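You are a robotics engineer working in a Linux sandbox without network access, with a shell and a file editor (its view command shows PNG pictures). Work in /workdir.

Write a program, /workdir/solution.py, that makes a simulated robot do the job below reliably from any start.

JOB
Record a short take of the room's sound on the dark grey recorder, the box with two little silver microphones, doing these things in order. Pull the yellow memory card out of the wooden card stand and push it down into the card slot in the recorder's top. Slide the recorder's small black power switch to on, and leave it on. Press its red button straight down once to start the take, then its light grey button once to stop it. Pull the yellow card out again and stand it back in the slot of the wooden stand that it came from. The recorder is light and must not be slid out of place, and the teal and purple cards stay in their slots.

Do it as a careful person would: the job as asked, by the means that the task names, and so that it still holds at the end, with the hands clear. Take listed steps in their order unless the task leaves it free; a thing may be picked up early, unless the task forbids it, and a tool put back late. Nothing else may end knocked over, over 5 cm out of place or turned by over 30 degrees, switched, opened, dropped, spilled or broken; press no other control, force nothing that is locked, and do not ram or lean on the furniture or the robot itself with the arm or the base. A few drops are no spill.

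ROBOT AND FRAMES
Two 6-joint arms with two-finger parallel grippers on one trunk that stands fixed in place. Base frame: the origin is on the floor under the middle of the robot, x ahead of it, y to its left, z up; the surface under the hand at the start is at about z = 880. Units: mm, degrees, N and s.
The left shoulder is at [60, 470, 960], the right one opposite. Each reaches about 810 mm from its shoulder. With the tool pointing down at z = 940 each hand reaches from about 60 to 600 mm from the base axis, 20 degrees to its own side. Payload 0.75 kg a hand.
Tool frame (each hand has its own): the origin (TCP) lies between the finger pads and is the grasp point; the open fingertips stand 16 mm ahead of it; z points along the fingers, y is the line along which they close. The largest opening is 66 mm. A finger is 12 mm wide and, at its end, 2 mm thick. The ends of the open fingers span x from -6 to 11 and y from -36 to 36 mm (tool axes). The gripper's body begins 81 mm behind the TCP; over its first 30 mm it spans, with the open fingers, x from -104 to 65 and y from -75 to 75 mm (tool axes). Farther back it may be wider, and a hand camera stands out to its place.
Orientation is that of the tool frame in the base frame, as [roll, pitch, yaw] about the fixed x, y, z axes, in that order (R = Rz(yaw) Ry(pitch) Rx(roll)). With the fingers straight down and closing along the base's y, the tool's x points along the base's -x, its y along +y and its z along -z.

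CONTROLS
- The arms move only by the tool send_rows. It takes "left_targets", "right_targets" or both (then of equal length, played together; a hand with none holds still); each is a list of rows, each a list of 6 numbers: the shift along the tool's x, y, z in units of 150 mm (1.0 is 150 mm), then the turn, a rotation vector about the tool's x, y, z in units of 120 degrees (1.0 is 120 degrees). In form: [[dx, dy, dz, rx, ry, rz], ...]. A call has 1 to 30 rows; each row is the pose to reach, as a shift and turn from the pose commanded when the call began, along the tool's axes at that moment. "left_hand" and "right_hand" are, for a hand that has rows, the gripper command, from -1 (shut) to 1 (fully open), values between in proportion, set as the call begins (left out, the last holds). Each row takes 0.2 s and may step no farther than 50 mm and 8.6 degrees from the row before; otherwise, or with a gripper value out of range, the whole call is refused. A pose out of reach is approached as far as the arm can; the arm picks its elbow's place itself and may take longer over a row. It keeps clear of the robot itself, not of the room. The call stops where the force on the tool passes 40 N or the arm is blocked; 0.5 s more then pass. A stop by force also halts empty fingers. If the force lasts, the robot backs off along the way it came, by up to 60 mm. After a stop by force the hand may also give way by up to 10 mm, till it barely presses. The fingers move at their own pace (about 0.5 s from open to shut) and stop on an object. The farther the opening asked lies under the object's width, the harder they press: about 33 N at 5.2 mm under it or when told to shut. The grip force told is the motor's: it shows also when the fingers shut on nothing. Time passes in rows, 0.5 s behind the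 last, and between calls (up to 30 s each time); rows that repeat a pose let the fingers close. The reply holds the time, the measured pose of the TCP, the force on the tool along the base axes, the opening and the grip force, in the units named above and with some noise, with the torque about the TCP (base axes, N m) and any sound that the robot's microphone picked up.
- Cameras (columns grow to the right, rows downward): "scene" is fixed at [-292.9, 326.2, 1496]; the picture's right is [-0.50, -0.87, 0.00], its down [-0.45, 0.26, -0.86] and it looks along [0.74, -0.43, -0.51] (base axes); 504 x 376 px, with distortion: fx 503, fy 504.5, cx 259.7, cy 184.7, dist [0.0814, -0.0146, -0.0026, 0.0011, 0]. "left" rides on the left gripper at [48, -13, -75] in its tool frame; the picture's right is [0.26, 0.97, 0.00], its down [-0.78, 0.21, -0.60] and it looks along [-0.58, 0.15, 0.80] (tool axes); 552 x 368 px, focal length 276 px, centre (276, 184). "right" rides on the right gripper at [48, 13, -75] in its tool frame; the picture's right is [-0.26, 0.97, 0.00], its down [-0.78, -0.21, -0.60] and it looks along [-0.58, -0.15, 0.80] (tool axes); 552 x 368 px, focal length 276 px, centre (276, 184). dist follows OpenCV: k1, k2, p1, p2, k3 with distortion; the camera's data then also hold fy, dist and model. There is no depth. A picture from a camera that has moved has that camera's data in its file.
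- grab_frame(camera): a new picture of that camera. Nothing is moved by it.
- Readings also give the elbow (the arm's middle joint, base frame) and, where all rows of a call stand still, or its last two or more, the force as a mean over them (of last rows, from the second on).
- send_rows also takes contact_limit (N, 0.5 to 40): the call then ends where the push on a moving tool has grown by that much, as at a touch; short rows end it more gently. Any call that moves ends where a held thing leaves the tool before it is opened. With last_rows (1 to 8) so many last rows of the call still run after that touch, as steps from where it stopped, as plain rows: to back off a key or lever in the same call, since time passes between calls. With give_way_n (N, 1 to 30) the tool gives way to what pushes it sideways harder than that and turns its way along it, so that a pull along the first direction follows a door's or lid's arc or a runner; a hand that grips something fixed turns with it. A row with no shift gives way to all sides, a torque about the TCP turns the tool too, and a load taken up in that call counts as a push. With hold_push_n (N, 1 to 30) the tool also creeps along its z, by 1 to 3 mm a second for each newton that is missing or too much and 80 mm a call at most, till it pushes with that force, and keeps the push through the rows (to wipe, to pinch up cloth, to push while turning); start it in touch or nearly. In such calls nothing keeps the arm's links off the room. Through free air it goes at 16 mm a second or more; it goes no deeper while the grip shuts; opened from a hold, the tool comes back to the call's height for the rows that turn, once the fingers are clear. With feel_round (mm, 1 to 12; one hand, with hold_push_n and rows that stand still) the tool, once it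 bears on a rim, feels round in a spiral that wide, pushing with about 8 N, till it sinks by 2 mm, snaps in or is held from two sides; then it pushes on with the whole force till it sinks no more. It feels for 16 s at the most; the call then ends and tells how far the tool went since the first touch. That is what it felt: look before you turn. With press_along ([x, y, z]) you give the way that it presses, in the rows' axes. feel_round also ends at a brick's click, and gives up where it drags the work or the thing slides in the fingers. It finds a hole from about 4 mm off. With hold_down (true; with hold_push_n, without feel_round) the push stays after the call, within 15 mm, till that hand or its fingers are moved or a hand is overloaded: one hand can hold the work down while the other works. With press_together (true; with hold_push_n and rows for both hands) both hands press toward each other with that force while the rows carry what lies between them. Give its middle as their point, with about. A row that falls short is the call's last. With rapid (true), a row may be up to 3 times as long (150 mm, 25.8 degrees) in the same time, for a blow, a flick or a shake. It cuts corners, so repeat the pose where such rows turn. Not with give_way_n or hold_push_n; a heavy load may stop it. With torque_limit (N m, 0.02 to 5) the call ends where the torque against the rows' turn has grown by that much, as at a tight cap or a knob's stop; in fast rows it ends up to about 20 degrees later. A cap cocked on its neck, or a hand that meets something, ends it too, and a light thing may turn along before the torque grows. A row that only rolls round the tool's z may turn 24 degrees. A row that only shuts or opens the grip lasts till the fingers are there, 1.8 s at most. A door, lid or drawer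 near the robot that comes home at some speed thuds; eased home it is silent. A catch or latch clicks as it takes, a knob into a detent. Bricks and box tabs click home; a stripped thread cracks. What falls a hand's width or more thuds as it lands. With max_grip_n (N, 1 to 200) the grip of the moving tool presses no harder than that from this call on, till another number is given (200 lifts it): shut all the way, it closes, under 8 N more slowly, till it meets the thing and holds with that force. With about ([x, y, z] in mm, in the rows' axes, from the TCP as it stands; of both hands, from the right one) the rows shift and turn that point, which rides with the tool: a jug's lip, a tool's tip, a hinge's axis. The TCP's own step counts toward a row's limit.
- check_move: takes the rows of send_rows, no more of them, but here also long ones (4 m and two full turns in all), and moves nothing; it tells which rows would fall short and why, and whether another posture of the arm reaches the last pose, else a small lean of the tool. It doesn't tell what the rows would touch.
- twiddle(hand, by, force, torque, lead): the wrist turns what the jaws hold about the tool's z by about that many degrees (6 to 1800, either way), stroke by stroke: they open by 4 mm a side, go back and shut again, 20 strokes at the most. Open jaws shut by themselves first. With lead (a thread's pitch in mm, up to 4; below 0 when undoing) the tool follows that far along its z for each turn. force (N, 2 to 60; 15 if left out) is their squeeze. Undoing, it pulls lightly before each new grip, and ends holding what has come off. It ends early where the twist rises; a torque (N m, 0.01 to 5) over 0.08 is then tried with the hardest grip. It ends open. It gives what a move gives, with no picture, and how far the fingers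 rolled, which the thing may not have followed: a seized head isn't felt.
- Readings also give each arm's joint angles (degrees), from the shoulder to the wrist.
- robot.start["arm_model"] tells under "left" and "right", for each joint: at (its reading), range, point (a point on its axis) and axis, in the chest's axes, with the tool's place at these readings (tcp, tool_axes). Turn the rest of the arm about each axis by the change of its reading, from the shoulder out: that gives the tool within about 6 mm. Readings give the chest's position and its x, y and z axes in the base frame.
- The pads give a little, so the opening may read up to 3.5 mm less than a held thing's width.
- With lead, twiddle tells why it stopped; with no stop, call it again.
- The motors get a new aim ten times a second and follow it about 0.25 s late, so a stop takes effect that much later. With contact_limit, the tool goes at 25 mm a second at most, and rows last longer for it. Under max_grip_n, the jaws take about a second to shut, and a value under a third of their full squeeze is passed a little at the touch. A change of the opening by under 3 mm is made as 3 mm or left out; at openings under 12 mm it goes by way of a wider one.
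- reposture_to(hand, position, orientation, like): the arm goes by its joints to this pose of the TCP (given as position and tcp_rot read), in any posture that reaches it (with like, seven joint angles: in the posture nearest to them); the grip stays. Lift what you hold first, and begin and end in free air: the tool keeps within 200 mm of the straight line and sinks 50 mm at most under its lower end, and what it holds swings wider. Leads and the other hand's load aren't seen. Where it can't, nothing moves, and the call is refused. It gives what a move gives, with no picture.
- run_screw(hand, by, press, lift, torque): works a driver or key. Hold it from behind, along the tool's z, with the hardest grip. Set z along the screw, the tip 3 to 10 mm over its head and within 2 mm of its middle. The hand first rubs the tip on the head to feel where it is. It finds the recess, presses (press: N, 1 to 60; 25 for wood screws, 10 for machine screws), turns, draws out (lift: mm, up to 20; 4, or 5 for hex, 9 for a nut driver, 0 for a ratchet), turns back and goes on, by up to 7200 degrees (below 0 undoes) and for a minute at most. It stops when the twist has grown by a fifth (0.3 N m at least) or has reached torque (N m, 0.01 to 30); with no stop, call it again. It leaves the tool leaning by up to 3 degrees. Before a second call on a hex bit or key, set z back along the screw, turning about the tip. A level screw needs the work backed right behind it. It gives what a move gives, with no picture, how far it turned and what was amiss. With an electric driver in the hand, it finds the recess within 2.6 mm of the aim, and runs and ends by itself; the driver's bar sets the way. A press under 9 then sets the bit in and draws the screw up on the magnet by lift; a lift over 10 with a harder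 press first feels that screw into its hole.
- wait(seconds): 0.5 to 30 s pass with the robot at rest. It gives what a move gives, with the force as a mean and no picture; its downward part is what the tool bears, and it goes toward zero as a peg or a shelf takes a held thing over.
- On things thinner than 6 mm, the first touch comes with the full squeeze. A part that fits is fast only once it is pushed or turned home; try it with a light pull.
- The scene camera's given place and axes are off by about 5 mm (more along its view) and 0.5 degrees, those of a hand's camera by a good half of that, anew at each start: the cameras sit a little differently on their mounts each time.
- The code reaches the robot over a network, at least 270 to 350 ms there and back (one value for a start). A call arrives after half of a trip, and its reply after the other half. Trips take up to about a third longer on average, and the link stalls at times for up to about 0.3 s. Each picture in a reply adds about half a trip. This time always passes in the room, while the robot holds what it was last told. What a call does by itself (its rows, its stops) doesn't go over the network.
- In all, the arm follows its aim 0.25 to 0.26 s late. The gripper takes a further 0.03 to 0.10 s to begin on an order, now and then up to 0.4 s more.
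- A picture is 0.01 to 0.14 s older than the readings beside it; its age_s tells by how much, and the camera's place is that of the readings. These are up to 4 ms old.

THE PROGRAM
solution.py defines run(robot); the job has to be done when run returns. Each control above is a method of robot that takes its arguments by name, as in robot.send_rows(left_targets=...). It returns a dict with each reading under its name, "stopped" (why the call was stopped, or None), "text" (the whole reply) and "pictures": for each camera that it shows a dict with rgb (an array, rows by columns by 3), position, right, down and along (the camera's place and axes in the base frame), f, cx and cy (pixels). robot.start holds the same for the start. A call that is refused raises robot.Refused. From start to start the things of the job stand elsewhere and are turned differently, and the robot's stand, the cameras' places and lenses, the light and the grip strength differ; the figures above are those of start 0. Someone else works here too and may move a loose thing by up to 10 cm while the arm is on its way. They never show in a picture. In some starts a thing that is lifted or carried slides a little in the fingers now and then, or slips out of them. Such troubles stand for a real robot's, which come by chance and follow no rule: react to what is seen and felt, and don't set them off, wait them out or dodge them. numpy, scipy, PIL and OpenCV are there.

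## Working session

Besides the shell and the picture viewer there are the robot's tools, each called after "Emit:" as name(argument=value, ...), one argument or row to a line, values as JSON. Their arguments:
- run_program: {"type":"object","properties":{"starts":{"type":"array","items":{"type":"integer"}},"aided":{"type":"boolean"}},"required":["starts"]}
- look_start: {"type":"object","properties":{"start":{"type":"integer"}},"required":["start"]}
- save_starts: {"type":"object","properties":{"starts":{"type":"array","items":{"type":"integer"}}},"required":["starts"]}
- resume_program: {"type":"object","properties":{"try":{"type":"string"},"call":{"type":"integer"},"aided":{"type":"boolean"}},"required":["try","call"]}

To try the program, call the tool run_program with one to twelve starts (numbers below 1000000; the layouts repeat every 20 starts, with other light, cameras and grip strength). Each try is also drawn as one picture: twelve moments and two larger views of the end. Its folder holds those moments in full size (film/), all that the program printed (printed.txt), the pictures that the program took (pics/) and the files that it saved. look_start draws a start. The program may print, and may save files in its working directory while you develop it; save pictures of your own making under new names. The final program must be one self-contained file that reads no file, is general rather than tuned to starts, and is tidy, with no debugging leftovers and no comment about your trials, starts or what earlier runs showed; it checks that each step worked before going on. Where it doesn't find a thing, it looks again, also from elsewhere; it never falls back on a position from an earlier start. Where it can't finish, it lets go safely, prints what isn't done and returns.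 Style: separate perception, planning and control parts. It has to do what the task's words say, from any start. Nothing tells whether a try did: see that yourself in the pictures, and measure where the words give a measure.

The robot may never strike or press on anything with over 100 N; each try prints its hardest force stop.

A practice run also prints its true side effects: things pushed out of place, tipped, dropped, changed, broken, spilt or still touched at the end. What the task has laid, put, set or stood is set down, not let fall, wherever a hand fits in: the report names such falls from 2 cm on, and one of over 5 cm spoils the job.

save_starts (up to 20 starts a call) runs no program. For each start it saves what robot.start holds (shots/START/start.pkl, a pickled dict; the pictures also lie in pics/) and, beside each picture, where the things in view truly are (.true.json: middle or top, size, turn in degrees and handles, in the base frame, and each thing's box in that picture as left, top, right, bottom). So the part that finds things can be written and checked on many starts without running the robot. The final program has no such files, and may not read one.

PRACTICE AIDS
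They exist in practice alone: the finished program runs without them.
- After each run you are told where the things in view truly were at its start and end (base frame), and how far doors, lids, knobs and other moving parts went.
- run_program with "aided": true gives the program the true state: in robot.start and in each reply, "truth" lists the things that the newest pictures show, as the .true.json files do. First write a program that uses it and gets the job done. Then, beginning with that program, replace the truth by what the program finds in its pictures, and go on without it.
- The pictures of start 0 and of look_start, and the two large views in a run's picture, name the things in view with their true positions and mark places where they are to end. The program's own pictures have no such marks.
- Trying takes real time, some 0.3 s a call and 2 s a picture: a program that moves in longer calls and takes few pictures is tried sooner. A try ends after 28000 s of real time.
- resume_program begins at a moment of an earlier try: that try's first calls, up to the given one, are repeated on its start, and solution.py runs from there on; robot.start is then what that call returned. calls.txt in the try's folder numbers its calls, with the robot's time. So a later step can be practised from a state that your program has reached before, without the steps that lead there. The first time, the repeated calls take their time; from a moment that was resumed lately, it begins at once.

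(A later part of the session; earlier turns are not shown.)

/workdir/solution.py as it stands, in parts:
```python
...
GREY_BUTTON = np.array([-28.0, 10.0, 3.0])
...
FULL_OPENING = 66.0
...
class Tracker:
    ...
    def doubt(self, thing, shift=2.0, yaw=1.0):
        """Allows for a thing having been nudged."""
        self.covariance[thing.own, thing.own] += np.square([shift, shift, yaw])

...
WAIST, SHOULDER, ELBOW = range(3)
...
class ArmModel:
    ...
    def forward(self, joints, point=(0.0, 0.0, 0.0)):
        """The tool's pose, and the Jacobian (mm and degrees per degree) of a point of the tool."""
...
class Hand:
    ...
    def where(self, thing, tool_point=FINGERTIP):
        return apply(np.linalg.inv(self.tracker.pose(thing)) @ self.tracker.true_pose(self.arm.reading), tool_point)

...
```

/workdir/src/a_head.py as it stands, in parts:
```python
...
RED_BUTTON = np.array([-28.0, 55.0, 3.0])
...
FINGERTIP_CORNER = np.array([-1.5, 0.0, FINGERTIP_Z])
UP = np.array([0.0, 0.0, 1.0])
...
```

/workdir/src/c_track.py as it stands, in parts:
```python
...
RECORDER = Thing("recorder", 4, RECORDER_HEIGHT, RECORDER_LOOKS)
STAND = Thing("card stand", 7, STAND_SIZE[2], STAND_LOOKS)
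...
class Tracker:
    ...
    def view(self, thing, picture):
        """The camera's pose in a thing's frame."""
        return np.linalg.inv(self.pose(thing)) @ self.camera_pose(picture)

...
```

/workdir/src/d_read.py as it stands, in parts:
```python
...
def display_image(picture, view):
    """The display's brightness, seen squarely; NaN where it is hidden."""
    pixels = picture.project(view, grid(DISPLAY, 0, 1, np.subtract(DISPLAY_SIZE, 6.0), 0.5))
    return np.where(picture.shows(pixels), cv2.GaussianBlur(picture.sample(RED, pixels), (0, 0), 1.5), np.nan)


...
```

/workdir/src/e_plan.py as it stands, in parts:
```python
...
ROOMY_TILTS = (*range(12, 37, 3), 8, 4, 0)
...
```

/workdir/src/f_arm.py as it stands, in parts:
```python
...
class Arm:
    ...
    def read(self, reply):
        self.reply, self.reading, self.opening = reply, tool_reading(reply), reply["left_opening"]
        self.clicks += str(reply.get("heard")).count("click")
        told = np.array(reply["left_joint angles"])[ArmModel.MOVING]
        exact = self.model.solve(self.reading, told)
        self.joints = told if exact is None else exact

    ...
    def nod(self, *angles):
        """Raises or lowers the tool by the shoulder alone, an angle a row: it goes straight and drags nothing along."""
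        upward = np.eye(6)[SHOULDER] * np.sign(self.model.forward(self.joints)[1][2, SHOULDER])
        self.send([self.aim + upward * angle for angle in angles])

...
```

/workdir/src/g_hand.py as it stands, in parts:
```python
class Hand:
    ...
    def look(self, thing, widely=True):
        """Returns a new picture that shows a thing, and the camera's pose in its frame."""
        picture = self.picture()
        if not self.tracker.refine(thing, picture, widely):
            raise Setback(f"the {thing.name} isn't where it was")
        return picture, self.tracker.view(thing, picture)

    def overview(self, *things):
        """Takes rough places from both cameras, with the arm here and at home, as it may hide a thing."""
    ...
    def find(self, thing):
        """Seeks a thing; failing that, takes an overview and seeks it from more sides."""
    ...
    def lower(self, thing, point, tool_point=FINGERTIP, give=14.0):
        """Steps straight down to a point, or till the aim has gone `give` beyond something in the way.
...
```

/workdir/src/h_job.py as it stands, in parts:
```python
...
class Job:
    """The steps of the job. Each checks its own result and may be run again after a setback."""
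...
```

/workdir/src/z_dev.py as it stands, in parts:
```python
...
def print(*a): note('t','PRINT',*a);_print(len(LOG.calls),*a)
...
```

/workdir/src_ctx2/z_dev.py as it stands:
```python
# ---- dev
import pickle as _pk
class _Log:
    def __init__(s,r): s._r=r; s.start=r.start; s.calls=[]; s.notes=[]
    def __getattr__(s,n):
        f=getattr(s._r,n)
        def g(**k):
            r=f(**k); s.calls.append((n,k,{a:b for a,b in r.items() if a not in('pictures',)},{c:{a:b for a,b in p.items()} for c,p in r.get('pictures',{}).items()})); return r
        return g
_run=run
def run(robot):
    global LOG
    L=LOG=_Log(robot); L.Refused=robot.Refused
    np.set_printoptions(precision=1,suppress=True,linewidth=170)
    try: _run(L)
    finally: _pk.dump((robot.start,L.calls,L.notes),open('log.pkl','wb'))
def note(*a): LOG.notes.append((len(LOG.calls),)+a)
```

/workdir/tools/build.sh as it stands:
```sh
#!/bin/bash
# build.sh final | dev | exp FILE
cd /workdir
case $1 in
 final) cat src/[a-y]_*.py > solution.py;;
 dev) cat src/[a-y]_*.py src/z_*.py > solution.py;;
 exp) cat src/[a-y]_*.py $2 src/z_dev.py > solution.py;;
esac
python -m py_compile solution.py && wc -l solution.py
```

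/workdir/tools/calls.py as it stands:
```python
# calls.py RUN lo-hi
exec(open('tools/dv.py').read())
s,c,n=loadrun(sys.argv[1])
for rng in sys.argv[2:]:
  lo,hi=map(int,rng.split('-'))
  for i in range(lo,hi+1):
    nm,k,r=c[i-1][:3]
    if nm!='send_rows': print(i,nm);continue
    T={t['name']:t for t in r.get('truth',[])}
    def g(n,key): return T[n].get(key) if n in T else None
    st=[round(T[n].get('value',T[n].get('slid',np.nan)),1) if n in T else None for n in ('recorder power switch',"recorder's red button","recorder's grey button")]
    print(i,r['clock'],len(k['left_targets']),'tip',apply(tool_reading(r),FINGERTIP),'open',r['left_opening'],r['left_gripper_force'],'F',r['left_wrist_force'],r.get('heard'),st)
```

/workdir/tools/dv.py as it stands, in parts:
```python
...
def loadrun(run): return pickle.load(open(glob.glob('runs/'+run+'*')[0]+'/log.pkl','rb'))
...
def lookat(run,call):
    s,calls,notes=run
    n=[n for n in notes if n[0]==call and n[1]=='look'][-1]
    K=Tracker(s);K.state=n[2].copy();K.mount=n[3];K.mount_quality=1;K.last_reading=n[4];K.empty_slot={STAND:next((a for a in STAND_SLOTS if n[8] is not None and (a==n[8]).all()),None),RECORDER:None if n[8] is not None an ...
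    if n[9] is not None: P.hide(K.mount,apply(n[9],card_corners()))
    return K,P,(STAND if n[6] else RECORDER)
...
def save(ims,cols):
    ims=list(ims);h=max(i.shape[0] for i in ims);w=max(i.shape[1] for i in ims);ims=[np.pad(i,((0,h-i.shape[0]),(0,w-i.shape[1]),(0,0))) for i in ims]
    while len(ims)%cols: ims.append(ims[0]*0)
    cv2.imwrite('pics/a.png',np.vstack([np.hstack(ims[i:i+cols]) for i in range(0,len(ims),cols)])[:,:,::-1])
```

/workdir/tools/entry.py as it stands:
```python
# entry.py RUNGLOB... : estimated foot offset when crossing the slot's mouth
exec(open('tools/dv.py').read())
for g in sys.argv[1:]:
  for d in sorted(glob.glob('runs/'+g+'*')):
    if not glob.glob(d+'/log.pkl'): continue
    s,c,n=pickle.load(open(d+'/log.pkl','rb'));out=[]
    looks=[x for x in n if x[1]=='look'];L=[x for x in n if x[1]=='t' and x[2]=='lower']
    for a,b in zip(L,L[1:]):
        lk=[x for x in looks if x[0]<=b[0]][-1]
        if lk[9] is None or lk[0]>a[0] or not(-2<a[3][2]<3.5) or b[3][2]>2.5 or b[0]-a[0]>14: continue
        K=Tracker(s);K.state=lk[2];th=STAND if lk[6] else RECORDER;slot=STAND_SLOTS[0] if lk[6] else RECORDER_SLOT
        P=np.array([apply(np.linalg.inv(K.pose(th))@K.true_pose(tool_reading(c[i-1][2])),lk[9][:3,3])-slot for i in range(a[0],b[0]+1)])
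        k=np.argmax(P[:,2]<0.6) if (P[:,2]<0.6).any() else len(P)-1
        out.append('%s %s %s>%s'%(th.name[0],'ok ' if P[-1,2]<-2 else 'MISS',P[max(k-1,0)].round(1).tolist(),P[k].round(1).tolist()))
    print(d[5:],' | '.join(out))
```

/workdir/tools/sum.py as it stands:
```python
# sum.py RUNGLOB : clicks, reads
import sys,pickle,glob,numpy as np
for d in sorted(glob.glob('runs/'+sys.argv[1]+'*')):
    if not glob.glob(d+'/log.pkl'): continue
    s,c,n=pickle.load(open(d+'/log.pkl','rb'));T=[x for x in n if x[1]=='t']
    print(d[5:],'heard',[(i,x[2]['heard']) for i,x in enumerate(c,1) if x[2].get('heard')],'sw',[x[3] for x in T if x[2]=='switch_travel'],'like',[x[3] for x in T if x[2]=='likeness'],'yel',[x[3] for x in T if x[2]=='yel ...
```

Emit:
run_program(
  starts=[1011,1004,1018],
  aided=true,
)

```text
start 1011: the program ran to its end; ended at 367 s after 297 calls; force stops 0; side effects: none; picture: runs/031_start1011/film.png
truly, at the start (base frame, mm): memory card middle [500.0, 45.0, 902.0], turned -90.0 degrees; recorder's card slot top [545.0, 125.0, 906.0], turned -90.0 degrees; recorder power switch middle [486.0, 120.0, 923.0], slid to 0.0 (shut 0.0, open 12.0); recorder's red button middle [492.0, 235.0, 920.0], slid to -0.0 (shut 0.0, open 2.0); recorder's grey button middle [492.0, 190.0, 920.0], slid to -0.0 (shut 0.0, open 2.0); card stand's left slot top [500.0, 45.0, 886.0], turned -90.0 degrees; lid middle [380.0, -744.0, 1058.0], turned -68.0 degrees; guitar lead middle [520.0, -459.0, 1152.0]; phones knob middle [416.0, -596.0, 960.0], turned to 60.0 degrees (shut 0.0, open 270.0); effects send knob middle [390.0, -534.0, 957.0], turned to 135.0 degrees (shut 0.0, open 270.0); effects bass knob middle [421.0, -532.0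, 961.0], turned to 135.0 degrees (shut 0.0, open 270.0); mixer power switch middle [456.0, -598.0, 964.0], slid to -0.0 (shut 0.0, open 12.0); phantom power switch middle [454.0, -566.0, 964.0], slid to -0.0 (shut 0.0, open 12.0); effects treble knob middle [452.0, -531.0, 966.0], turned to 135.0 degrees (shut 0.0, open 270.0); effects pan knob middle [360.0, -535.0, 951.0], turned to 135.0 degrees (shut 0.0, open 270.0); aux send knob middle [389.0, -503.0, 957.0], turned to 135.0 degrees (shut 0.0, open 270.0)
truly, at the end (base frame, mm): memory card middle [499.0, 44.0, 902.0], turned -89.0 degrees; recorder's card slot top [545.0, 125.0, 906.0], turned -90.0 degrees; recorder power switch middle [498.0, 120.0, 923.0], slid to 11.5 (shut 0.0, open 12.0); recorder's red button middle [493.0, 235.0, 920.0], slid to -0.0 (shut 0.0, open 2.0); recorder's grey button middle [493.0, 190.0, 920.0], slid to -0.0 (shut 0.0, open 2.0); card stand's left slot top [498.0, 45.0, 886.0], turned -89.0 degrees; lid middle [380.0, -744.0, 1058.0], turned -68.0 degrees; guitar lead middle [520.0, -459.0, 1152.0]; phones knob middle [416.0, -596.0, 960.0], turned to 60.0 degrees (shut 0.0, open 270.0); effects send knob middle [390.0, -534.0, 957.0], turned to 135.0 degrees (shut 0.0, open 270.0); effects bass knob middle [421.0, -532.0, 961.0], turned to 135.0 degrees (shut 0.0, open 270.0); mixer power switch middle [456.0, -598.0, 964.0], slid to -0.0 (shut 0.0, open 12.0); phantom power switch middle [454.0, -566.0, 964.0], slid to -0.0 (shut 0.0, open 12.0); effects treble knob middle [452.0, -531.0, 966.0], turned to 135.0 degrees (shut 0.0, open 270.0); effects pan knob middle [360.0, -535.0, 951.0], turned to 135.0 degrees (shut 0.0, open 270.0); aux send knob middle [389.0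, -503.0, 957.0], turned to 135.0 degrees (shut 0.0, open 270.0)
truly, parts that move: recorder power switch slides from 0 (shut) to 12 (open) mm: 0 at the start, 0 to 11.5 on the way, 11.5 at the end; recorder's red button slides from 0 (shut) to 2 (open) mm: -0 at the start, -0 to 2 on the way, -0 at the end; recorder's grey button slides from 0 (shut) to 2 (open) mm: -0 at the start, -0 to 2 on the way, -0 at the end; phones knob turns from 0 (shut) to 270 (open) degrees: 60 at the start, 60 to 60 on the way, 60 at the end; effects send knob turns from 0 (shut) to 270 (open) degrees: 135 at the start, 135 to 135 on the way, 135 at the end; effects bass knob turns from 0 (shut) to 270 (open) degrees: 135 at the start, 135 to 135 on the way, 135 at the end; mixer power switch slides from 0 (shut) to 12 (open) mm: -0 at the start, -0 to -0 on the way, -0 at the end; phantom power switch slides from 0 (shut) to 12 (open) mm: -0 at the start, -0 to -0 on the way, -0 at the end
85 Trying again: the card doesn't slip into the recorder's slot.
182 The button bounced and clicked more than once.
296 The take is recorded and the yellow card is back in the stand.

start 1004: the program ran to its end; ended at 270 s after 209 calls; force stops 0; side effects: none; picture: runs/031_start1004/film.png
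truly, at the start (base frame, mm): memory card middle [476.0, 45.0, 902.0], turned -90.0 degrees; recorder's card slot top [521.0, 125.0, 906.0], turned -90.0 degrees; recorder power switch middle [462.0, 120.0, 923.0], slid to 0.0 (shut 0.0, open 12.0); recorder's red button middle [468.0, 235.0, 920.0], slid to -0.0 (shut 0.0, open 2.0); recorder's grey button middle [468.0, 190.0, 920.0], slid to -0.0 (shut 0.0, open 2.0); card stand's left slot top [476.0, 45.0, 886.0], turned -90.0 degrees; effects channel fader middle [367.0, -539.0, 939.0], slid to -0.0 (shut 0.0, open 56.0); aux channel fader middle [365.0, -508.0, 939.0], slid to -0.0 (shut 0.0, open 56.0); main fader middle [369.0, -600.0, 939.0], slid to -0.0 (shut 0.0, open 56.0); computer channel fader middle [364.0, -477.0, 939.0], slid to -0.0 (shut 0.0, open 56.0); keys channel fader middle [363.0, -446.0, 939.0], slid to -0.0 (shut 0.0, open 56.0); guitar channel fader middle [361.0, -415.0, 939.0], slid to -0.0 (shut 0.0, open 56.0); effects pan knob middle [460.0, -535.0, 951.0], turned to 135.0 degrees (shut 0.0, open 270.0); desk recorder middle [520.0, 180.0, 899.0], turned -90.0 degrees; aux pan knob middle [458.0, -504.0, 951.0], turned to 135.0 degrees (shut 0.0, open 270.0); computer pan knob middle [457.0, -473.0, 951.0], turned to 135.0 degrees (shut 0.0, open 270.0)
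truly, at the end (base frame, mm): memory card middle [475.0, 44.0, 902.0], turned -90.0 degrees; recorder's card slot top [522.0, 125.0, 906.0], turned -90.0 degrees; recorder power switch middle [475.0, 119.0, 923.0], slid to 11.9 (shut 0.0, open 12.0); recorder's red button middle [469.0, 234.0, 920.0], slid to -0.0 (shut 0.0, open 2.0); recorder's grey button middle [469.0, 189.0, 920.0], slid to -0.0 (shut 0.0, open 2.0); card stand's left slot top [475.0, 45.0, 886.0], turned -89.0 degrees; effects channel fader middle [367.0, -539.0, 939.0], slid to -0.0 (shut 0.0, open 56.0); aux channel fader middle [365.0, -508.0, 939.0], slid to -0.0 (shut 0.0, open 56.0); main fader middle [369.0, -600.0, 939.0], slid to -0.0 (shut 0.0, open 56.0); computer channel fader middle [364.0, -477.0, 939.0], slid to -0.0 (shut 0.0, open 56.0); keys channel fader middle [363.0, -446.0, 939.0], slid to -0.0 (shut 0.0, open 56.0); guitar channel fader middle [361.0, -415.0, 939.0], slid to -0.0 (shut 0.0, open 56.0); effects pan knob middle [460.0, -535.0, 951.0], turned to 135.0 degrees (shut 0.0, open 270.0); aux pan knob middle [458.0, -504.0, 951.0], turned to 135.0 degrees (shut 0.0, open 270.0); desk recorder middle [521.0, 180.0, 899.0], turned -90.0 degrees; computer pan knob middle [457.0, -473.0, 951.0], turned to 135.0 degrees (shut 0.0, open 270.0)
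truly, parts that move: recorder power switch slides from 0 (shut) to 12 (open) mm: 0 at the start, 0 to 12 on the way, 11.9 at the end; recorder's red button slides from 0 (shut) to 2 (open) mm: -0 at the start, -0 to 2 on the way, -0 at the end; recorder's grey button slides from 0 (shut) to 2 (open) mm: -0 at the start, -0 to 2 on the way, -0 at the end; effects channel fader slides from 0 (shut) to 56 (open) mm: -0 at the start, -0 to -0 on the way, -0 at the end; aux channel fader slides from 0 (shut) to 56 (open) mm: -0 at the start, -0 to -0 on the way, -0 at the end; main fader slides from 0 (shut) to 56 (open) mm: -0 at the start, -0 to -0 on the way, -0 at the end; computer channel fader slides from 0 (shut) to 56 (open) mm: -0 at the start, -0 to -0 on the way, -0 at the end; keys channel fader slides from 0 (shut) to 56 (open) mm: -0 at the start, -0 to -0 on the way, -0 at the end
208 The take is recorded and the yellow card is back in the stand.

start 1018: the program ran to its end; ended at 274 s after 214 calls; force stops 0; side effects: none; picture: runs/031_start1018/film.png
truly, at the start (base frame, mm): memory card middle [488.0, 95.0, 902.0], turned -90.0 degrees; recorder's card slot top [533.0, 175.0, 906.0], turned -90.0 degrees; recorder power switch middle [474.0, 170.0, 923.0], slid to 0.0 (shut 0.0, open 12.0); recorder's red button middle [480.0, 285.0, 920.0], slid to -0.0 (shut 0.0, open 2.0); recorder's grey button middle [480.0, 240.0, 920.0], slid to -0.0 (shut 0.0, open 2.0); card stand's left slot top [488.0, 95.0, 886.0], turned -90.0 degrees; aux channel fader middle [265.0, -458.0, 939.0], slid to -0.0 (shut 0.0, open 56.0); aux pan knob middle [358.0, -454.0, 951.0], turned to 135.0 degrees (shut 0.0, open 270.0); effects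 channel fader middle [267.0, -489.0, 939.0], slid to -0.0 (shut 0.0, open 56.0); effects pan knob middle [360.0, -485.0, 951.0], turned to 135.0 degrees (shut 0.0, open 270.0); computer channel fader middle [264.0, -427.0, 939.0], slid to -0.0 (shut 0.0, open 56.0); computer pan knob middle [357.0, -423.0, 951.0], turned to 135.0 degrees (shut 0.0, open 270.0); aux send knob middle [389.0, -453.0, 957.0], turned to 135.0 degrees (shut 0.0, open 270.0); effects send knob middle [390.0, -484.0, 957.0], turned to 135.0 degrees (shut 0.0, open 270.0); keys channel fader middle [263.0, -396.0, 939.0], slid to -0.0 (shut 0.0, open 56.0); computer send knob middle [387.0, -422.0, 957.0], turned to 135.0 degrees (shut 0.0, open 270.0)
truly, at the end (base frame, mm): memory card middle [489.0, 94.0, 902.0], turned -89.0 degrees; recorder's card slot top [535.0, 175.0, 906.0], turned -90.0 degrees; recorder power switch middle [488.0, 169.0, 923.0], slid to 11.9 (shut 0.0, open 12.0); recorder's red button middle [481.0, 284.0, 920.0], slid to -0.0 (shut 0.0, open 2.0); recorder's grey button middle [481.0, 239.0, 920.0], slid to -0.0 (shut 0.0, open 2.0); card stand's left slot top [489.0, 95.0, 886.0], turned -91.0 degrees; aux channel fader middle [265.0, -458.0, 939.0], slid to -0.0 (shut 0.0, open 56.0); aux pan knob middle [358.0, -454.0, 951.0], turned to 135.0 degrees (shut 0.0, open 270.0); effects channel fader middle [267.0, -489.0, 939.0], slid to -0.0 (shut 0.0, open 56.0); effects pan knob middle [360.0, -485.0, 951.0], turned to 135.0 degrees (shut 0.0, open 270.0); computer channel fader middle [264.0, -427.0, 939.0], slid to -0.0 (shut 0.0, open 56.0); computer pan knob middle [357.0, -423.0, 951.0], turned to 135.0 degrees (shut 0.0, open 270.0); aux send knob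 middle [389.0, -453.0, 957.0], turned to 135.0 degrees (shut 0.0, open 270.0); effects send knob middle [390.0, -484.0, 957.0], turned to 135.0 degrees (shut 0.0, open 270.0); keys channel fader middle [263.0, -396.0, 939.0], slid to -0.0 (shut 0.0, open 56.0); computer send knob middle [387.0, -422.0, 957.0], turned to 135.0 degrees (shut 0.0, open 270.0)
truly, parts that move: recorder power switch slides from 0 (shut) to 12 (open) mm: 0 at the start, 0 to 12 on the way, 11.9 at the end; recorder's red button slides from 0 (shut) to 2 (open) mm: -0 at the start, -0 to 2 on the way, -0 at the end; recorder's grey button slides from 0 (shut) to 2 (open) mm: -0 at the start, -0 to 2 on the way, -0 at the end; aux channel fader slides from 0 (shut) to 56 (open) mm: -0 at the start, -0 to -0 on the way, -0 at the end; aux pan knob turns from 0 (shut) to 270 (open) degrees: 135 at the start, 135 to 135 on the way, 135 at the end; effects channel fader slides from 0 (shut) to 56 (open) mm: -0 at the start, -0 to -0 on the way, -0 at the end; effects pan knob turns from 0 (shut) to 270 (open) degrees: 135 at the start, 135 to 135 on the way, 135 at the end; computer channel fader slides from 0 (shut) to 56 (open) mm: -0 at the start, -0 to -0 on the way, -0 at the end
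213 The take is recorded and the yellow card is back in the stand.
```

```bash
cd /workdir; python tools/calls.py 031_start1011 172-184 | cut -c1-170; python tools/sum.py 031 | cut -c1-300; python tools/entry.py 031 029; cat tools/clicks.py; ls tools
```

```text
172 grab_frame
173 220.2 4 tip [492.87 231.9  953.55] open 0.0 25.4 F [19.8, -8.9, 2.0] None [nan, nan, nan]
174 221.8 4 tip [492.07 233.41 937.93] open 0.0 26.0 F [3.4, -0.9, 7.4] None [nan, nan, nan]
175 grab_frame
176 223.5 1 tip [491.41 233.64 934.41] open 0.0 26.0 F [-3.5, 0.9, 4.4] None [nan, nan, nan]
177 224.5 1 tip [491.58 233.66 932.89] open 0.0 26.1 F [-2.8, 1.4, 3.9] None [nan, nan, nan]
178 225.5 1 tip [492.18 233.66 931.79] open 0.0 26.1 F [-3.5, 2.5, 3.2] None [nan, nan, nan]
179 226.6 1 tip [491.82 232.89 929.27] open 0.0 25.9 F [-10.4, 5.6, -0.1] None [nan, nan, nan]
180 227.6 1 tip [492.16 232.36 928.69] open 0.0 26.1 F [-7.5, 5.4, 2.2] None [nan, nan, nan]
181 229.1 3 tip [494.16 231.59 922.27] open 0.0 25.4 F [-0.2, 1.2, 11.1] click, click [nan, nan, nan]
182 230.3 2 tip [494.99 231.31 961.62] open 0.0 25.6 F [14.1, -8.1, -0.5] None [nan, nan, nan]
183 231.9 4 tip [507.82 199.19 973.69] open 66.1 0.1 F [-18.4, 9.0, -5.2] None [nan, nan, nan]
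184 grab_frame
031_start1004 heard [(116, 'click'), (136, 'click')] sw [0.0, 12.0] like [1.0, 0.22, 0.24, 0.94] yel [1.0, 0.0, 0.0, 1.0, 1.0] minagree 0.92 mount [0.99]
031_start1011 heard [(181, 'click, click'), (199, 'click')] sw [0.2, 11.4] like [1.0, 0.23, 0.24, 0.93] yel [1.0, 0.0, 0.0, 1.0, 0.99] minagree 0.91 mount [0.94]
031_start1018 heard [(124, 'click'), (142, 'click')] sw [0.0, 11.8] like [1.0, 0.22, 0.24, 0.93] yel [1.0, 0.0, 0.0, 1.0, 1.0] minagree 0.91 mount [1.0]
031_start1004 r ok  [-0.2, 0.4, 1.1]>[-0.3, 0.6, -0.4] | c ok  [-0.8, 0.5, 0.6]>[-0.7, 0.4, -0.7]
031_start1011 r MISS [0.5, -0.0, 2.0]>[0.2, 0.1, 0.2] | r ok  [-0.5, -0.0, 0.6]>[-1.1, 0.3, -3.0] | c ok  [-0.3, 0.1, 1.8]>[-0.4, 0.1, 0.0]
031_start1018 r ok  [0.2, -0.2, 2.3]>[-0.5, 0.1, -0.4] | c ok  [-0.3, -0.4, 1.3]>[-1.1, -0.1, -1.5]
029_start102 r ok  [0.3, 0.4, 0.9]>[0.6, -0.1, 0.1] | c ok  [0.3, 0.0, 0.8]>[0.2, 0.3, 0.1]
029_start107 r ok  [-0.1, 0.5, 1.6]>[-0.6, 0.8, -1.3] | c MISS [-0.8, 0.0, 0.5]>[-0.8, 0.0, 0.5] | c ok  [-0.4, 0.4, -0.3]>[-0.4, 0.4, -0.3]
029_start45 r ok  [-0.5, -0.2, 1.4]>[-0.5, 0.0, -0.3] | c ok  [0.2, -0.5, 1.0]>[0.1, -0.5, 0.3]
import sys,pickle,glob,numpy as np
for d in sorted(glob.glob('runs/'+sys.argv[1]+'*')):
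    if not glob.glob(d+'/log.pkl'): continue
    s,c,n=pickle.load(open(d+'/log.pkl','rb'))
    for i,x in enumerate(c):
        r=x[2]
        if r.get('heard'):
            p=next(y[2] for y in c[i-1::-1] if 'left_position' in y[2])
            print(d[5:],i+1,repr(r['heard']),'rows',len(x[1]['left_targets']),'dt',round(r['clock']-p['clock'],1),'open',p['left_opening'],r['left_opening'],'gf',p['left_gripper_force'],r['left_gripper_force'],'dpos',np.round(np.subtract(r['left_position'],p['left_position']),1),'cmd',round(150*np.linalg.norm(x[1]['left_targets'][-1][:3]),1),[t['now'] for t in r.get('truth',[]) if 'button' in t['name']])
build.sh
calib_fing.py
calib_rec.py
calls.py
cardpic.py
cards.py
cardtest.py
clicks.py
common.py
dv.py
ed.py
entry.py
exp1.py
exp2.py
exp3.py
exp4.py
exp5.py
exp6.py
exp_arm.py
final_v1.py
fing.pkl
fit0.py
fp.py
groups.py
home.py
jt.py
kin.py
mounts.py
mouth.py
moved.py
p2.py
p3.py
p4.py
p5.py
p6.py
path.py
plot.py
poses002.pkl
reloc.py
replay.py
right.py
sc.py
scene_all.py
scene_end.py
sheet.py
show.py
stiff.py
sum.py
t2.py
t3.py
t4.py
t_fing.py
tr.sh
trace.py
wrong.py
```

```bash
cd /workdir; cat tools/exp5.py; ls -d runs/02[0-9]* | tr '\n' ' '; for d in runs/02[1-3,6-7]*; do echo $d $(grep -c . $d/printed.txt); done; tail -n 12 runs/027*/printed.txt | cut -c1-200 | head -40
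```

```text
def run(robot):
    job = Job(robot); hand=job.hand; arm=job.arm
    for name,step in job.steps()[:3]: step()
    arm.grip(FULL_OPENING)
    res=collections.defaultdict(list)
    def shoulder(d,rows):
        J=arm.model.forward(arm.joints)[1][2,SHOULDER]
        arm.send([arm.aim-np.eye(6)[SHOULDER]*d/J*(k+1)/rows for k in range(rows)])
    styles={'A':lambda:shoulder(12,2),'C':lambda:shoulder(12,5),'S':lambda:shoulder(12,1)}
    for rep in range(20):
        button=(RED_BUTTON,GREY_BUTTON)[rep%2]
        job.tracker.doubt(RECORDER)
        hand.go(RECORDER, [-12, 15, 55], 12.0, tilts=ROOMY_TILTS, opening=FULL_OPENING)
        hand.look(RECORDER)
        hand.go(RECORDER, button + UP * 28, 12.0, FINGERTIP_CORNER, ROOMY_TILTS, opening=0.0)
        for name in 'ACSACS':
            hand.go(RECORDER, button + UP * 9, 12.0, FINGERTIP_CORNER, ROOMY_TILTS, step=6.0)
            hand.lower(RECORDER, button + UP * 3, FINGERTIP_CORNER)
            c0=arm.clicks
            def rec(): return np.array([t for t in arm.reply['truth'] if 'red button' in t['name']][0]['centre'][:2])
            r0=rec()
            styles[name]()
            now=max(t['now'] for t in arm.reply['truth'] if 'button' in t['name'])
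            c1=arm.clicks
            arm.snatch_up()
            res[name].append((c1-c0,arm.clicks-c1,rec()-r0,now))
    for name in res: print(name,collections.Counter('%d%d'%r[:2] for r in res[name]),np.mean([r[2] for r in res[name]],0).round(2).tolist(),min(r[3] for r in res[name]))
runs/020_start2 runs/020_start8 runs/021_start11 runs/021_start8 runs/022_start4 runs/022_start8 runs/023_start17 runs/023_start4 runs/024_start100 runs/024_start101 runs/024_start103 runs/024_start105 runs/024_start112 runs/024_start113 runs/025_start102 runs/025_start116 runs/025_start118 runs/028_start102 runs/028_start45 runs/028_start76 runs/029_start102 runs/029_start107 runs/029_start45 runs/021_start11 4
runs/021_start8 3
runs/022_start4 4
runs/022_start8 3
runs/023_start17 3
runs/023_start4 3tail: cannot open 'runs/027*/printed.txt' for reading: No such file or directory
```

```bash
cd /workdir; for d in runs/01[7-9]* runs/02[0-3]*; do echo == $d; grep -E "styles ?=|^ +'[A-Z]':" $d/solution.py | cut -c1-260; grep Counter $d/printed.txt | cut -c1-150; done; grep -A8 "def snatch_up" runs/023_start4/solution.py
```

```text
== runs/017_start17
== runs/017_start2
== runs/017_start4
== runs/017_start7
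== runs/018_start10
== runs/018_start11
== runs/018_start6
== runs/018_start7
== runs/018_start8
== runs/018_start9
== runs/019_start11
== runs/019_start14
== runs/019_start15
== runs/019_start19
== runs/019_start9
== runs/020_start2
    styles={'A':(9,2),'B':(9,8),'C':(9,1),'D':(1.5,1)}
== runs/020_start8
    styles={'A':(9,2),'B':(9,8),'C':(9,1),'D':(1.5,1)}
== runs/021_start11
    styles={'A':(9,2),'B':(9,8),'D':(1.5,1)}
== runs/021_start8
    styles={'A':(9,2),'B':(9,8),'D':(1.5,1)}
== runs/022_start4
    styles={'A':lambda:arm.shift(-UP*9,2),'C':lambda:arm.shift(-UP*13,1),'S':lambda:shoulder(13,1)}
1650 A Counter({'10': 39, '00': 6, '20': 2, '01': 1}) [0.29, -0.25] -0.0
1650 C Counter({'10': 43, '20': 5}) [1.15, -0.88] 2.0
1650 S Counter({'10': 47, '20': 1}) [0.17, -0.04] 2.0
== runs/022_start8
    styles={'A':lambda:arm.shift(-UP*9,2),'C':lambda:arm.shift(-UP*13,1),'S':lambda:shoulder(13,1)}
1556 A Counter({'10': 48}) [0.4, -0.27] 1.7
1556 C Counter({'10': 47, '20': 1}) [1.38, -0.92] 2.0
1556 S Counter({'10': 48}) [0.12, -0.15] 2.0
== runs/023_start17
    styles={'A':lambda:shoulder(12,2),'C':lambda:shoulder(12,5),'S':lambda:shoulder(12,1)}
1442 A Counter({'10': 34, '00': 5, '11': 1}) [0.05, -0.08] -0.0
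1442 C Counter({'10': 39, '20': 1}) [0.0, -0.02] 2.0
1442 S Counter({'10': 39, '20': 1}) [0.05, 0.0] 2.0
== runs/023_start4
    styles={'A':lambda:shoulder(12,2),'C':lambda:shoulder(12,5),'S':lambda:shoulder(12,1)}
1286 A Counter({'10': 40}) [0.05, -0.02] 2.0
1286 C Counter({'10': 40}) [0.08, -0.08] 2.0
1286 S Counter({'10': 38, '20': 2}) [0.1, -0.08] 2.0
    def snatch_up(self):
        """Lifts the tool quickly by the shoulder alone, so that it leaves a button without bouncing."""
        upward = np.eye(6)[SHOULDER] * np.sign(self.model.forward(self.joints)[1][2, SHOULDER])
        self.send([self.aim + upward * angle for angle in (4.0, 7.5)])

    def grip(self, opening, rows=3, force=200):
        self.send([self.aim] * rows, opening, max_grip_n=force)
```

```bash
cd /workdir; python - <<'EOF'
exec(open('tools/dv.py').read())
s,c,n=loadrun('031_start1011')
print(c[180][2]['text'][:900]); print([k for k in c[180][2]])
for i in range(178,182): print(np.array(c[i][2]['left_joint angles']),[ (t['name'],t['now']) for t in c[i][2]['truth'] if 'button' in t['name']])
ims=[]
for call in [x[0] for x in n if x[1]=='t' and x[2]=='likeness']:
    K,P,th=lookat((s,c,n),call);d=display_image(P,K.view(th,P));ims.append(cv2.resize(np.dstack([np.nan_to_num(d)[::-1,::-1].astype(np.uint8)]*3),None,fx=2,fy=2))
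save(ims,2)
EOF
```

```text
clock: 229.1
left_position: [491.7, 238.3, 936.9]
left_tcp_rot: [-171.8, -14.1, -88.5]
left_wrist_force: [-0.2, 1.2, 11.1]
left_moment: [0.23, 0.38, -0.05]
left_opening: 0.0
left_gripper_force: 25.4
left_joint angles: [24.6, 19.7, 0.0, 88.4, 10.4, 58.6, 112.6]
left_elbow: [203.1, 404.2, 1222.0]
right_position: [376.9, -586.4, 1156.6]
right_tcp_rot: [179.6, -0.3, 179.7]
right_wrist_force: [0.4, 0.6, -0.2]
right_moment: [0.02, -0.01, 0.02]
right_opening: 66.1
right_gripper_force: 0.1
right_joint angles: [-20.3, -0.9, 0.0, 72.3, 0.3, 109.0, -20.0]
right_elbow: [111.0, -489.0, 1260.9]
left joints allow a turn about the tool's z of: [280.0, -60.0]
chest position: [0.1, 0.1, 960.2]
chest axes: [[1.0, 0.0, 0.0002], [0.0, 1.0, 0.0], [-0.0002, 0.0, 1.0]]
heard: click, click
['stopped', 'text', 'clock', 'left_position', 'left_tcp_rot', 'left_wrist_force', 'left_moment', 'left_opening', 'left_gripper_force', 'left_joint angles', 'left_elbow', 'right_position', 'right_tcp_rot', 'right_wrist_force', 'right_moment', 'right_opening', 'right_gripper_force', 'right_joint angles', 'right_elbow', "left joints allow a turn about the tool's z of", 'chest position', 'chest axes', 'heard', 'truth']
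[ 24.5  18.8   0.   88.5  10.4  59.5 112.6] [("recorder's red button", -0.0), ("recorder's grey button", -0.0)]
[ 24.6  18.9   0.   88.4  10.4  59.2 112.6] [("recorder's red button", -0.0), ("recorder's grey button", -0.0)]
[ 24.6  19.7   0.   88.4  10.4  58.6 112.6] [("recorder's red button", 2.0), ("recorder's grey button", -0.0)]
[ 24.6  15.1   0.   88.6  10.5  58.5 112.6] [("recorder's red button", -0.0), ("recorder's grey button", -0.0)]
```

View /workdir/pics/a.png

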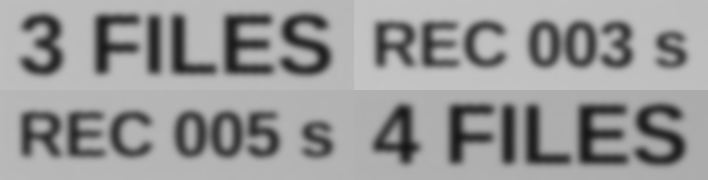

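```bash
cd /workdir; cat > tools/exp7.py <<'EOF'


def run(robot):
    job = Job(robot); hand=job.hand; arm=job.arm
    hand.overview(RECORDER,STAND);hand.find(RECORDER)
    def now(): return max(t['now'] for t in arm.reply['truth'] if 'button' in t['name'])
    button=RED_BUTTON
    hand.go(RECORDER, button + UP * 28, 12.0, FINGERTIP_CORNER, ROOMY_TILTS, opening=0.0)
    hand.go(RECORDER, button + UP * 13, 12.0, FINGERTIP_CORNER, ROOMY_TILTS, step=6.0)
    hand.look(RECORDER,widely=False)
    hand.lower(RECORDER, button + UP * 3, FINGERTIP_CORNER)
    def go(step,test):
        out=[];last=None
        for k in range(60):
            c=arm.clicks;arm.nod(step);v=now()
            if v!=last or arm.clicks>c: out.append('%d:%.1f%s'%(k,v,'*'*(arm.clicks-c)))
            last=v
            if test(v): break
        print('dn' if step<0 else 'up',' '.join(out))
    go(-.06,lambda v:v>1.5)
    for lim in (1.25,1.05,.95,.85,.75,.55,.45,.35,.25):
        arm.nod(.9);go(.06,lambda v:v<lim)
        arm.nod(-.9);go(-.06,lambda v:v>1.35)
    arm.nod(4,7.5)
EOF
tools/build.sh exp tools/exp7.py
```

```text
1290 solution.py
```

Emit:
run_program(
  starts=[1011],
  aided=true,
)

```text
start 1011: the program ran to its end; ended at 227 s after 208 calls; force stops 0; side effects: none; picture: runs/032_start1011/film.png
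truly, at the start (base frame, mm): memory card middle [500.0, 45.0, 902.0], turned -90.0 degrees; recorder's card slot top [545.0, 125.0, 906.0], turned -90.0 degrees; recorder power switch middle [486.0, 120.0, 923.0], slid to 0.0 (shut 0.0, open 12.0); recorder's red button middle [492.0, 235.0, 920.0], slid to -0.0 (shut 0.0, open 2.0); recorder's grey button middle [492.0, 190.0, 920.0], slid to -0.0 (shut 0.0, open 2.0); card stand's left slot top [500.0, 45.0, 886.0], turned -90.0 degrees; lid middle [380.0, -744.0, 1058.0], turned -68.0 degrees; guitar lead middle [520.0, -459.0, 1152.0]; phones knob middle [416.0, -596.0, 960.0], turned to 60.0 degrees (shut 0.0, open 270.0); effects send knob middle [390.0, -534.0, 957.0], turned to 135.0 degrees (shut 0.0, open 270.0); effects bass knob middle [421.0, -532.0, 961.0], turned to 135.0 degrees (shut 0.0, open 270.0); mixer power switch middle [456.0, -598.0, 964.0], slid to -0.0 (shut 0.0, open 12.0); phantom power switch middle [454.0, -566.0, 964.0], slid to -0.0 (shut 0.0, open 12.0); effects treble knob middle [452.0, -531.0, 966.0], turned to 135.0 degrees (shut 0.0, open 270.0); effects pan knob middle [360.0, -535.0, 951.0], turned to 135.0 degrees (shut 0.0, open 270.0); aux send knob middle [389.0, -503.0, 957.0], turned to 135.0 degrees (shut 0.0, open 270.0)
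truly, at the end (base frame, mm): memory card middle [500.0, 45.0, 902.0], turned -90.0 degrees; recorder's card slot top [545.0, 125.0, 906.0], turned -90.0 degrees; recorder power switch middle [486.0, 120.0, 923.0], slid to 0.0 (shut 0.0, open 12.0); recorder's red button middle [492.0, 235.0, 920.0], slid to -0.0 (shut 0.0, open 2.0); recorder's grey button middle [492.0, 190.0, 920.0], slid to -0.0 (shut 0.0, open 2.0); card stand's left slot top [500.0, 45.0, 886.0], turned -90.0 degrees; desk recorder middle [544.0, 180.0, 899.0], turned -90.0 degrees; lid middle [380.0, -744.0, 1058.0], turned -68.0 degrees; guitar lead middle [520.0, -459.0, 1152.0]; phones knob middle [416.0, -596.0, 960.0], turned to 60.0 degrees (shut 0.0, open 270.0); effects send knob middle [390.0, -534.0, 957.0], turned to 135.0 degrees (shut 0.0, open 270.0); effects bass knob middle [421.0, -532.0, 961.0], turned to 135.0 degrees (shut 0.0, open 270.0); mixer power switch middle [456.0, -598.0, 964.0], slid to -0.0 (shut 0.0, open 12.0); phantom power switch middle [454.0, -566.0, 964.0], slid to -0.0 (shut 0.0, open 12.0); effects treble knob middle [452.0, -531.0, 966.0], turned to 135.0 degrees (shut 0.0, open 270.0); effects pan knob middle [360.0, -535.0, 951.0], turned to 135.0 degrees (shut 0.0, open 270.0)
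truly, parts that move: recorder power switch slides from 0 (shut) to 12 (open) mm: 0 at the start, 0 to 0 on the way, 0 at the end; recorder's red button slides from 0 (shut) to 2 (open) mm: -0 at the start, -0 to 2 on the way, -0 at the end; recorder's grey button slides from 0 (shut) to 2 (open) mm: -0 at the start, -0 to -0 on the way, -0 at the end; phones knob turns from 0 (shut) to 270 (open) degrees: 60 at the start, 60 to 60 on the way, 60 at the end; effects send knob turns from 0 (shut) to 270 (open) degrees: 135 at the start, 135 to 135 on the way, 135 at the end; effects bass knob turns from 0 (shut) to 270 (open) degrees: 135 at the start, 135 to 135 on the way, 135 at the end; mixer power switch slides from 0 (shut) to 12 (open) mm: -0 at the start, -0 to -0 on the way, -0 at the end; phantom power switch slides from 0 (shut) to 12 (open) mm: -0 at the start, -0 to -0 on the way, -0 at the end
31 dn 0:-0.0 2:0.1 3:0.3 4:0.5 5:0.7 6:0.9 7:1.3* 8:2.0
41 up 0:2.0 2:1.9 3:1.8 4:1.7 5:1.6 6:1.5 7:1.4 8:1.2
43 dn 0:1.5
52 up 0:1.5 1:1.3 2:1.1 3:1.3 5:1.2 6:1.1 7:0.9
64 dn 0:0.9 1:0.8 4:0.9 5:1.0 6:1.1 8:1.2* 9:1.3 10:1.4
71 up 0:1.4 1:1.3 2:1.2 3:1.1 5:0.8
80 dn 0:0.7 1:0.9 4:1.0 5:1.1 6:1.2* 7:1.4
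90 up 0:1.5 1:1.4 3:1.3 4:1.2 5:1.1 6:1.0 7:0.9 8:0.7
97 dn 0:0.9 2:1.0 3:1.1 4:1.2* 5:1.5
103 up 0:1.5 1:1.4 2:1.1 3:0.8 4:0.6
111 dn 0:0.5 1:0.4 2:0.5 3:0.6 4:0.9 5:1.1 6:1.5*
125 up 0:1.6 1:1.7 2:1.4 3:1.3 4:1.2 6:1.1 8:1.0 9:0.9 10:0.8 11:0.6 12:0.5
138 dn 0:1.2* 1:1.0 6:1.1 9:1.2 10:1.3 11:1.4
147 up 0:1.5 1:1.4 2:1.3 3:1.2 4:0.9 5:0.8 6:0.6 7:0.3
155 dn 0:0.3 1:0.4 2:0.6 3:0.7 4:0.8 5:1.2* 6:1.5
166 up 0:1.7 1:1.5 2:1.3 3:1.2 4:0.9 5:0.8 6:0.6 7:0.4 9:0.3
178 dn 0:0.5 3:0.6 5:0.7 6:0.9 7:1.0 9:1.2* 10:1.7*
192 up 0:1.5 1:1.3 2:1.1 3:0.8 4:0.6 5:0.4 6:0.6 9:0.5 10:0.4 11:0.3 12:0.1
207 dn 0:1.0 1:0.8 2:0.7 6:0.8 7:0.7 8:0.9 9:1.0 11:1.1 12:1.2 13:2.0**
```

```bash
cd /workdir
cat > tools/exp8.py <<'EOF'


def run(robot):
    job = Job(robot); hand=job.hand; arm=job.arm
    hand.overview(RECORDER,STAND);hand.find(RECORDER)
    res=collections.defaultdict(list);rng=np.random.default_rng(1)
    def rec(): return np.array([t for t in arm.reply['truth'] if 'red button' in t['name']][0]['centre'][:2])
    def runup(h,speed,extra):
        lever=abs(arm.model.forward(arm.joints)[1][2,SHOULDER]);angle=(h+2)/lever+extra
        rows=int(round(angle*lever/speed));arm.nod(*np.linspace(0,-angle,rows+1)[1:])
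    styles={'P':(3,lambda h:arm.nod(*np.linspace(0.0,-1.7,4)[1:])),'Q':(11,lambda h:runup(h,5.5,1.2)),'R':(11,lambda h:runup(h,8.5,1.2)),'T':(11,lambda h:runup(h,3.2,1.2))}
    try:
      for rep in range(16):
        button=(RED_BUTTON,GREY_BUTTON)[rep%2]
        job.tracker.doubt(RECORDER)
        hand.go(RECORDER, [-12, 15, 55], 12.0, tilts=ROOMY_TILTS, opening=FULL_OPENING)
        hand.look(RECORDER)
        hand.go(RECORDER, button + UP * 28, 12.0, FINGERTIP_CORNER, ROOMY_TILTS, opening=0.0)
        for name in 'PQRT'*6:
            h,f=styles[name];h+=rng.uniform(-1,1)
            hand.go(RECORDER, button + UP * (h+5), 12.0, FINGERTIP_CORNER, ROOMY_TILTS, step=6.0)
            h=hand.lower(RECORDER, button + UP * h, FINGERTIP_CORNER)[0][2]-button[2]
            c0=arm.clicks;r0=rec()
            f(h)
            now=max(t['now'] for t in arm.reply['truth'] if 'button' in t['name'])
            c1=arm.clicks;w=hand.where(RECORDER,FINGERTIP_CORNER)-button
            arm.nod(4.0,7.5)
            res[name].append((c1-c0,arm.clicks-c1,rec()-r0,now,w))
    finally:
      for name in res: print(name,dict(collections.Counter('%d%d'%r[:2] for r in res[name])),np.mean([r[2] for r in res[name]],0).round(2).tolist(),min(r[3] for r in res[name]),np.mean([r[4] for r in res[name]],0).round(1).tolist())
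EOF
cat src/[a-y]_*.py tools/exp8.py > solution.py
```

```text
(no output)
```

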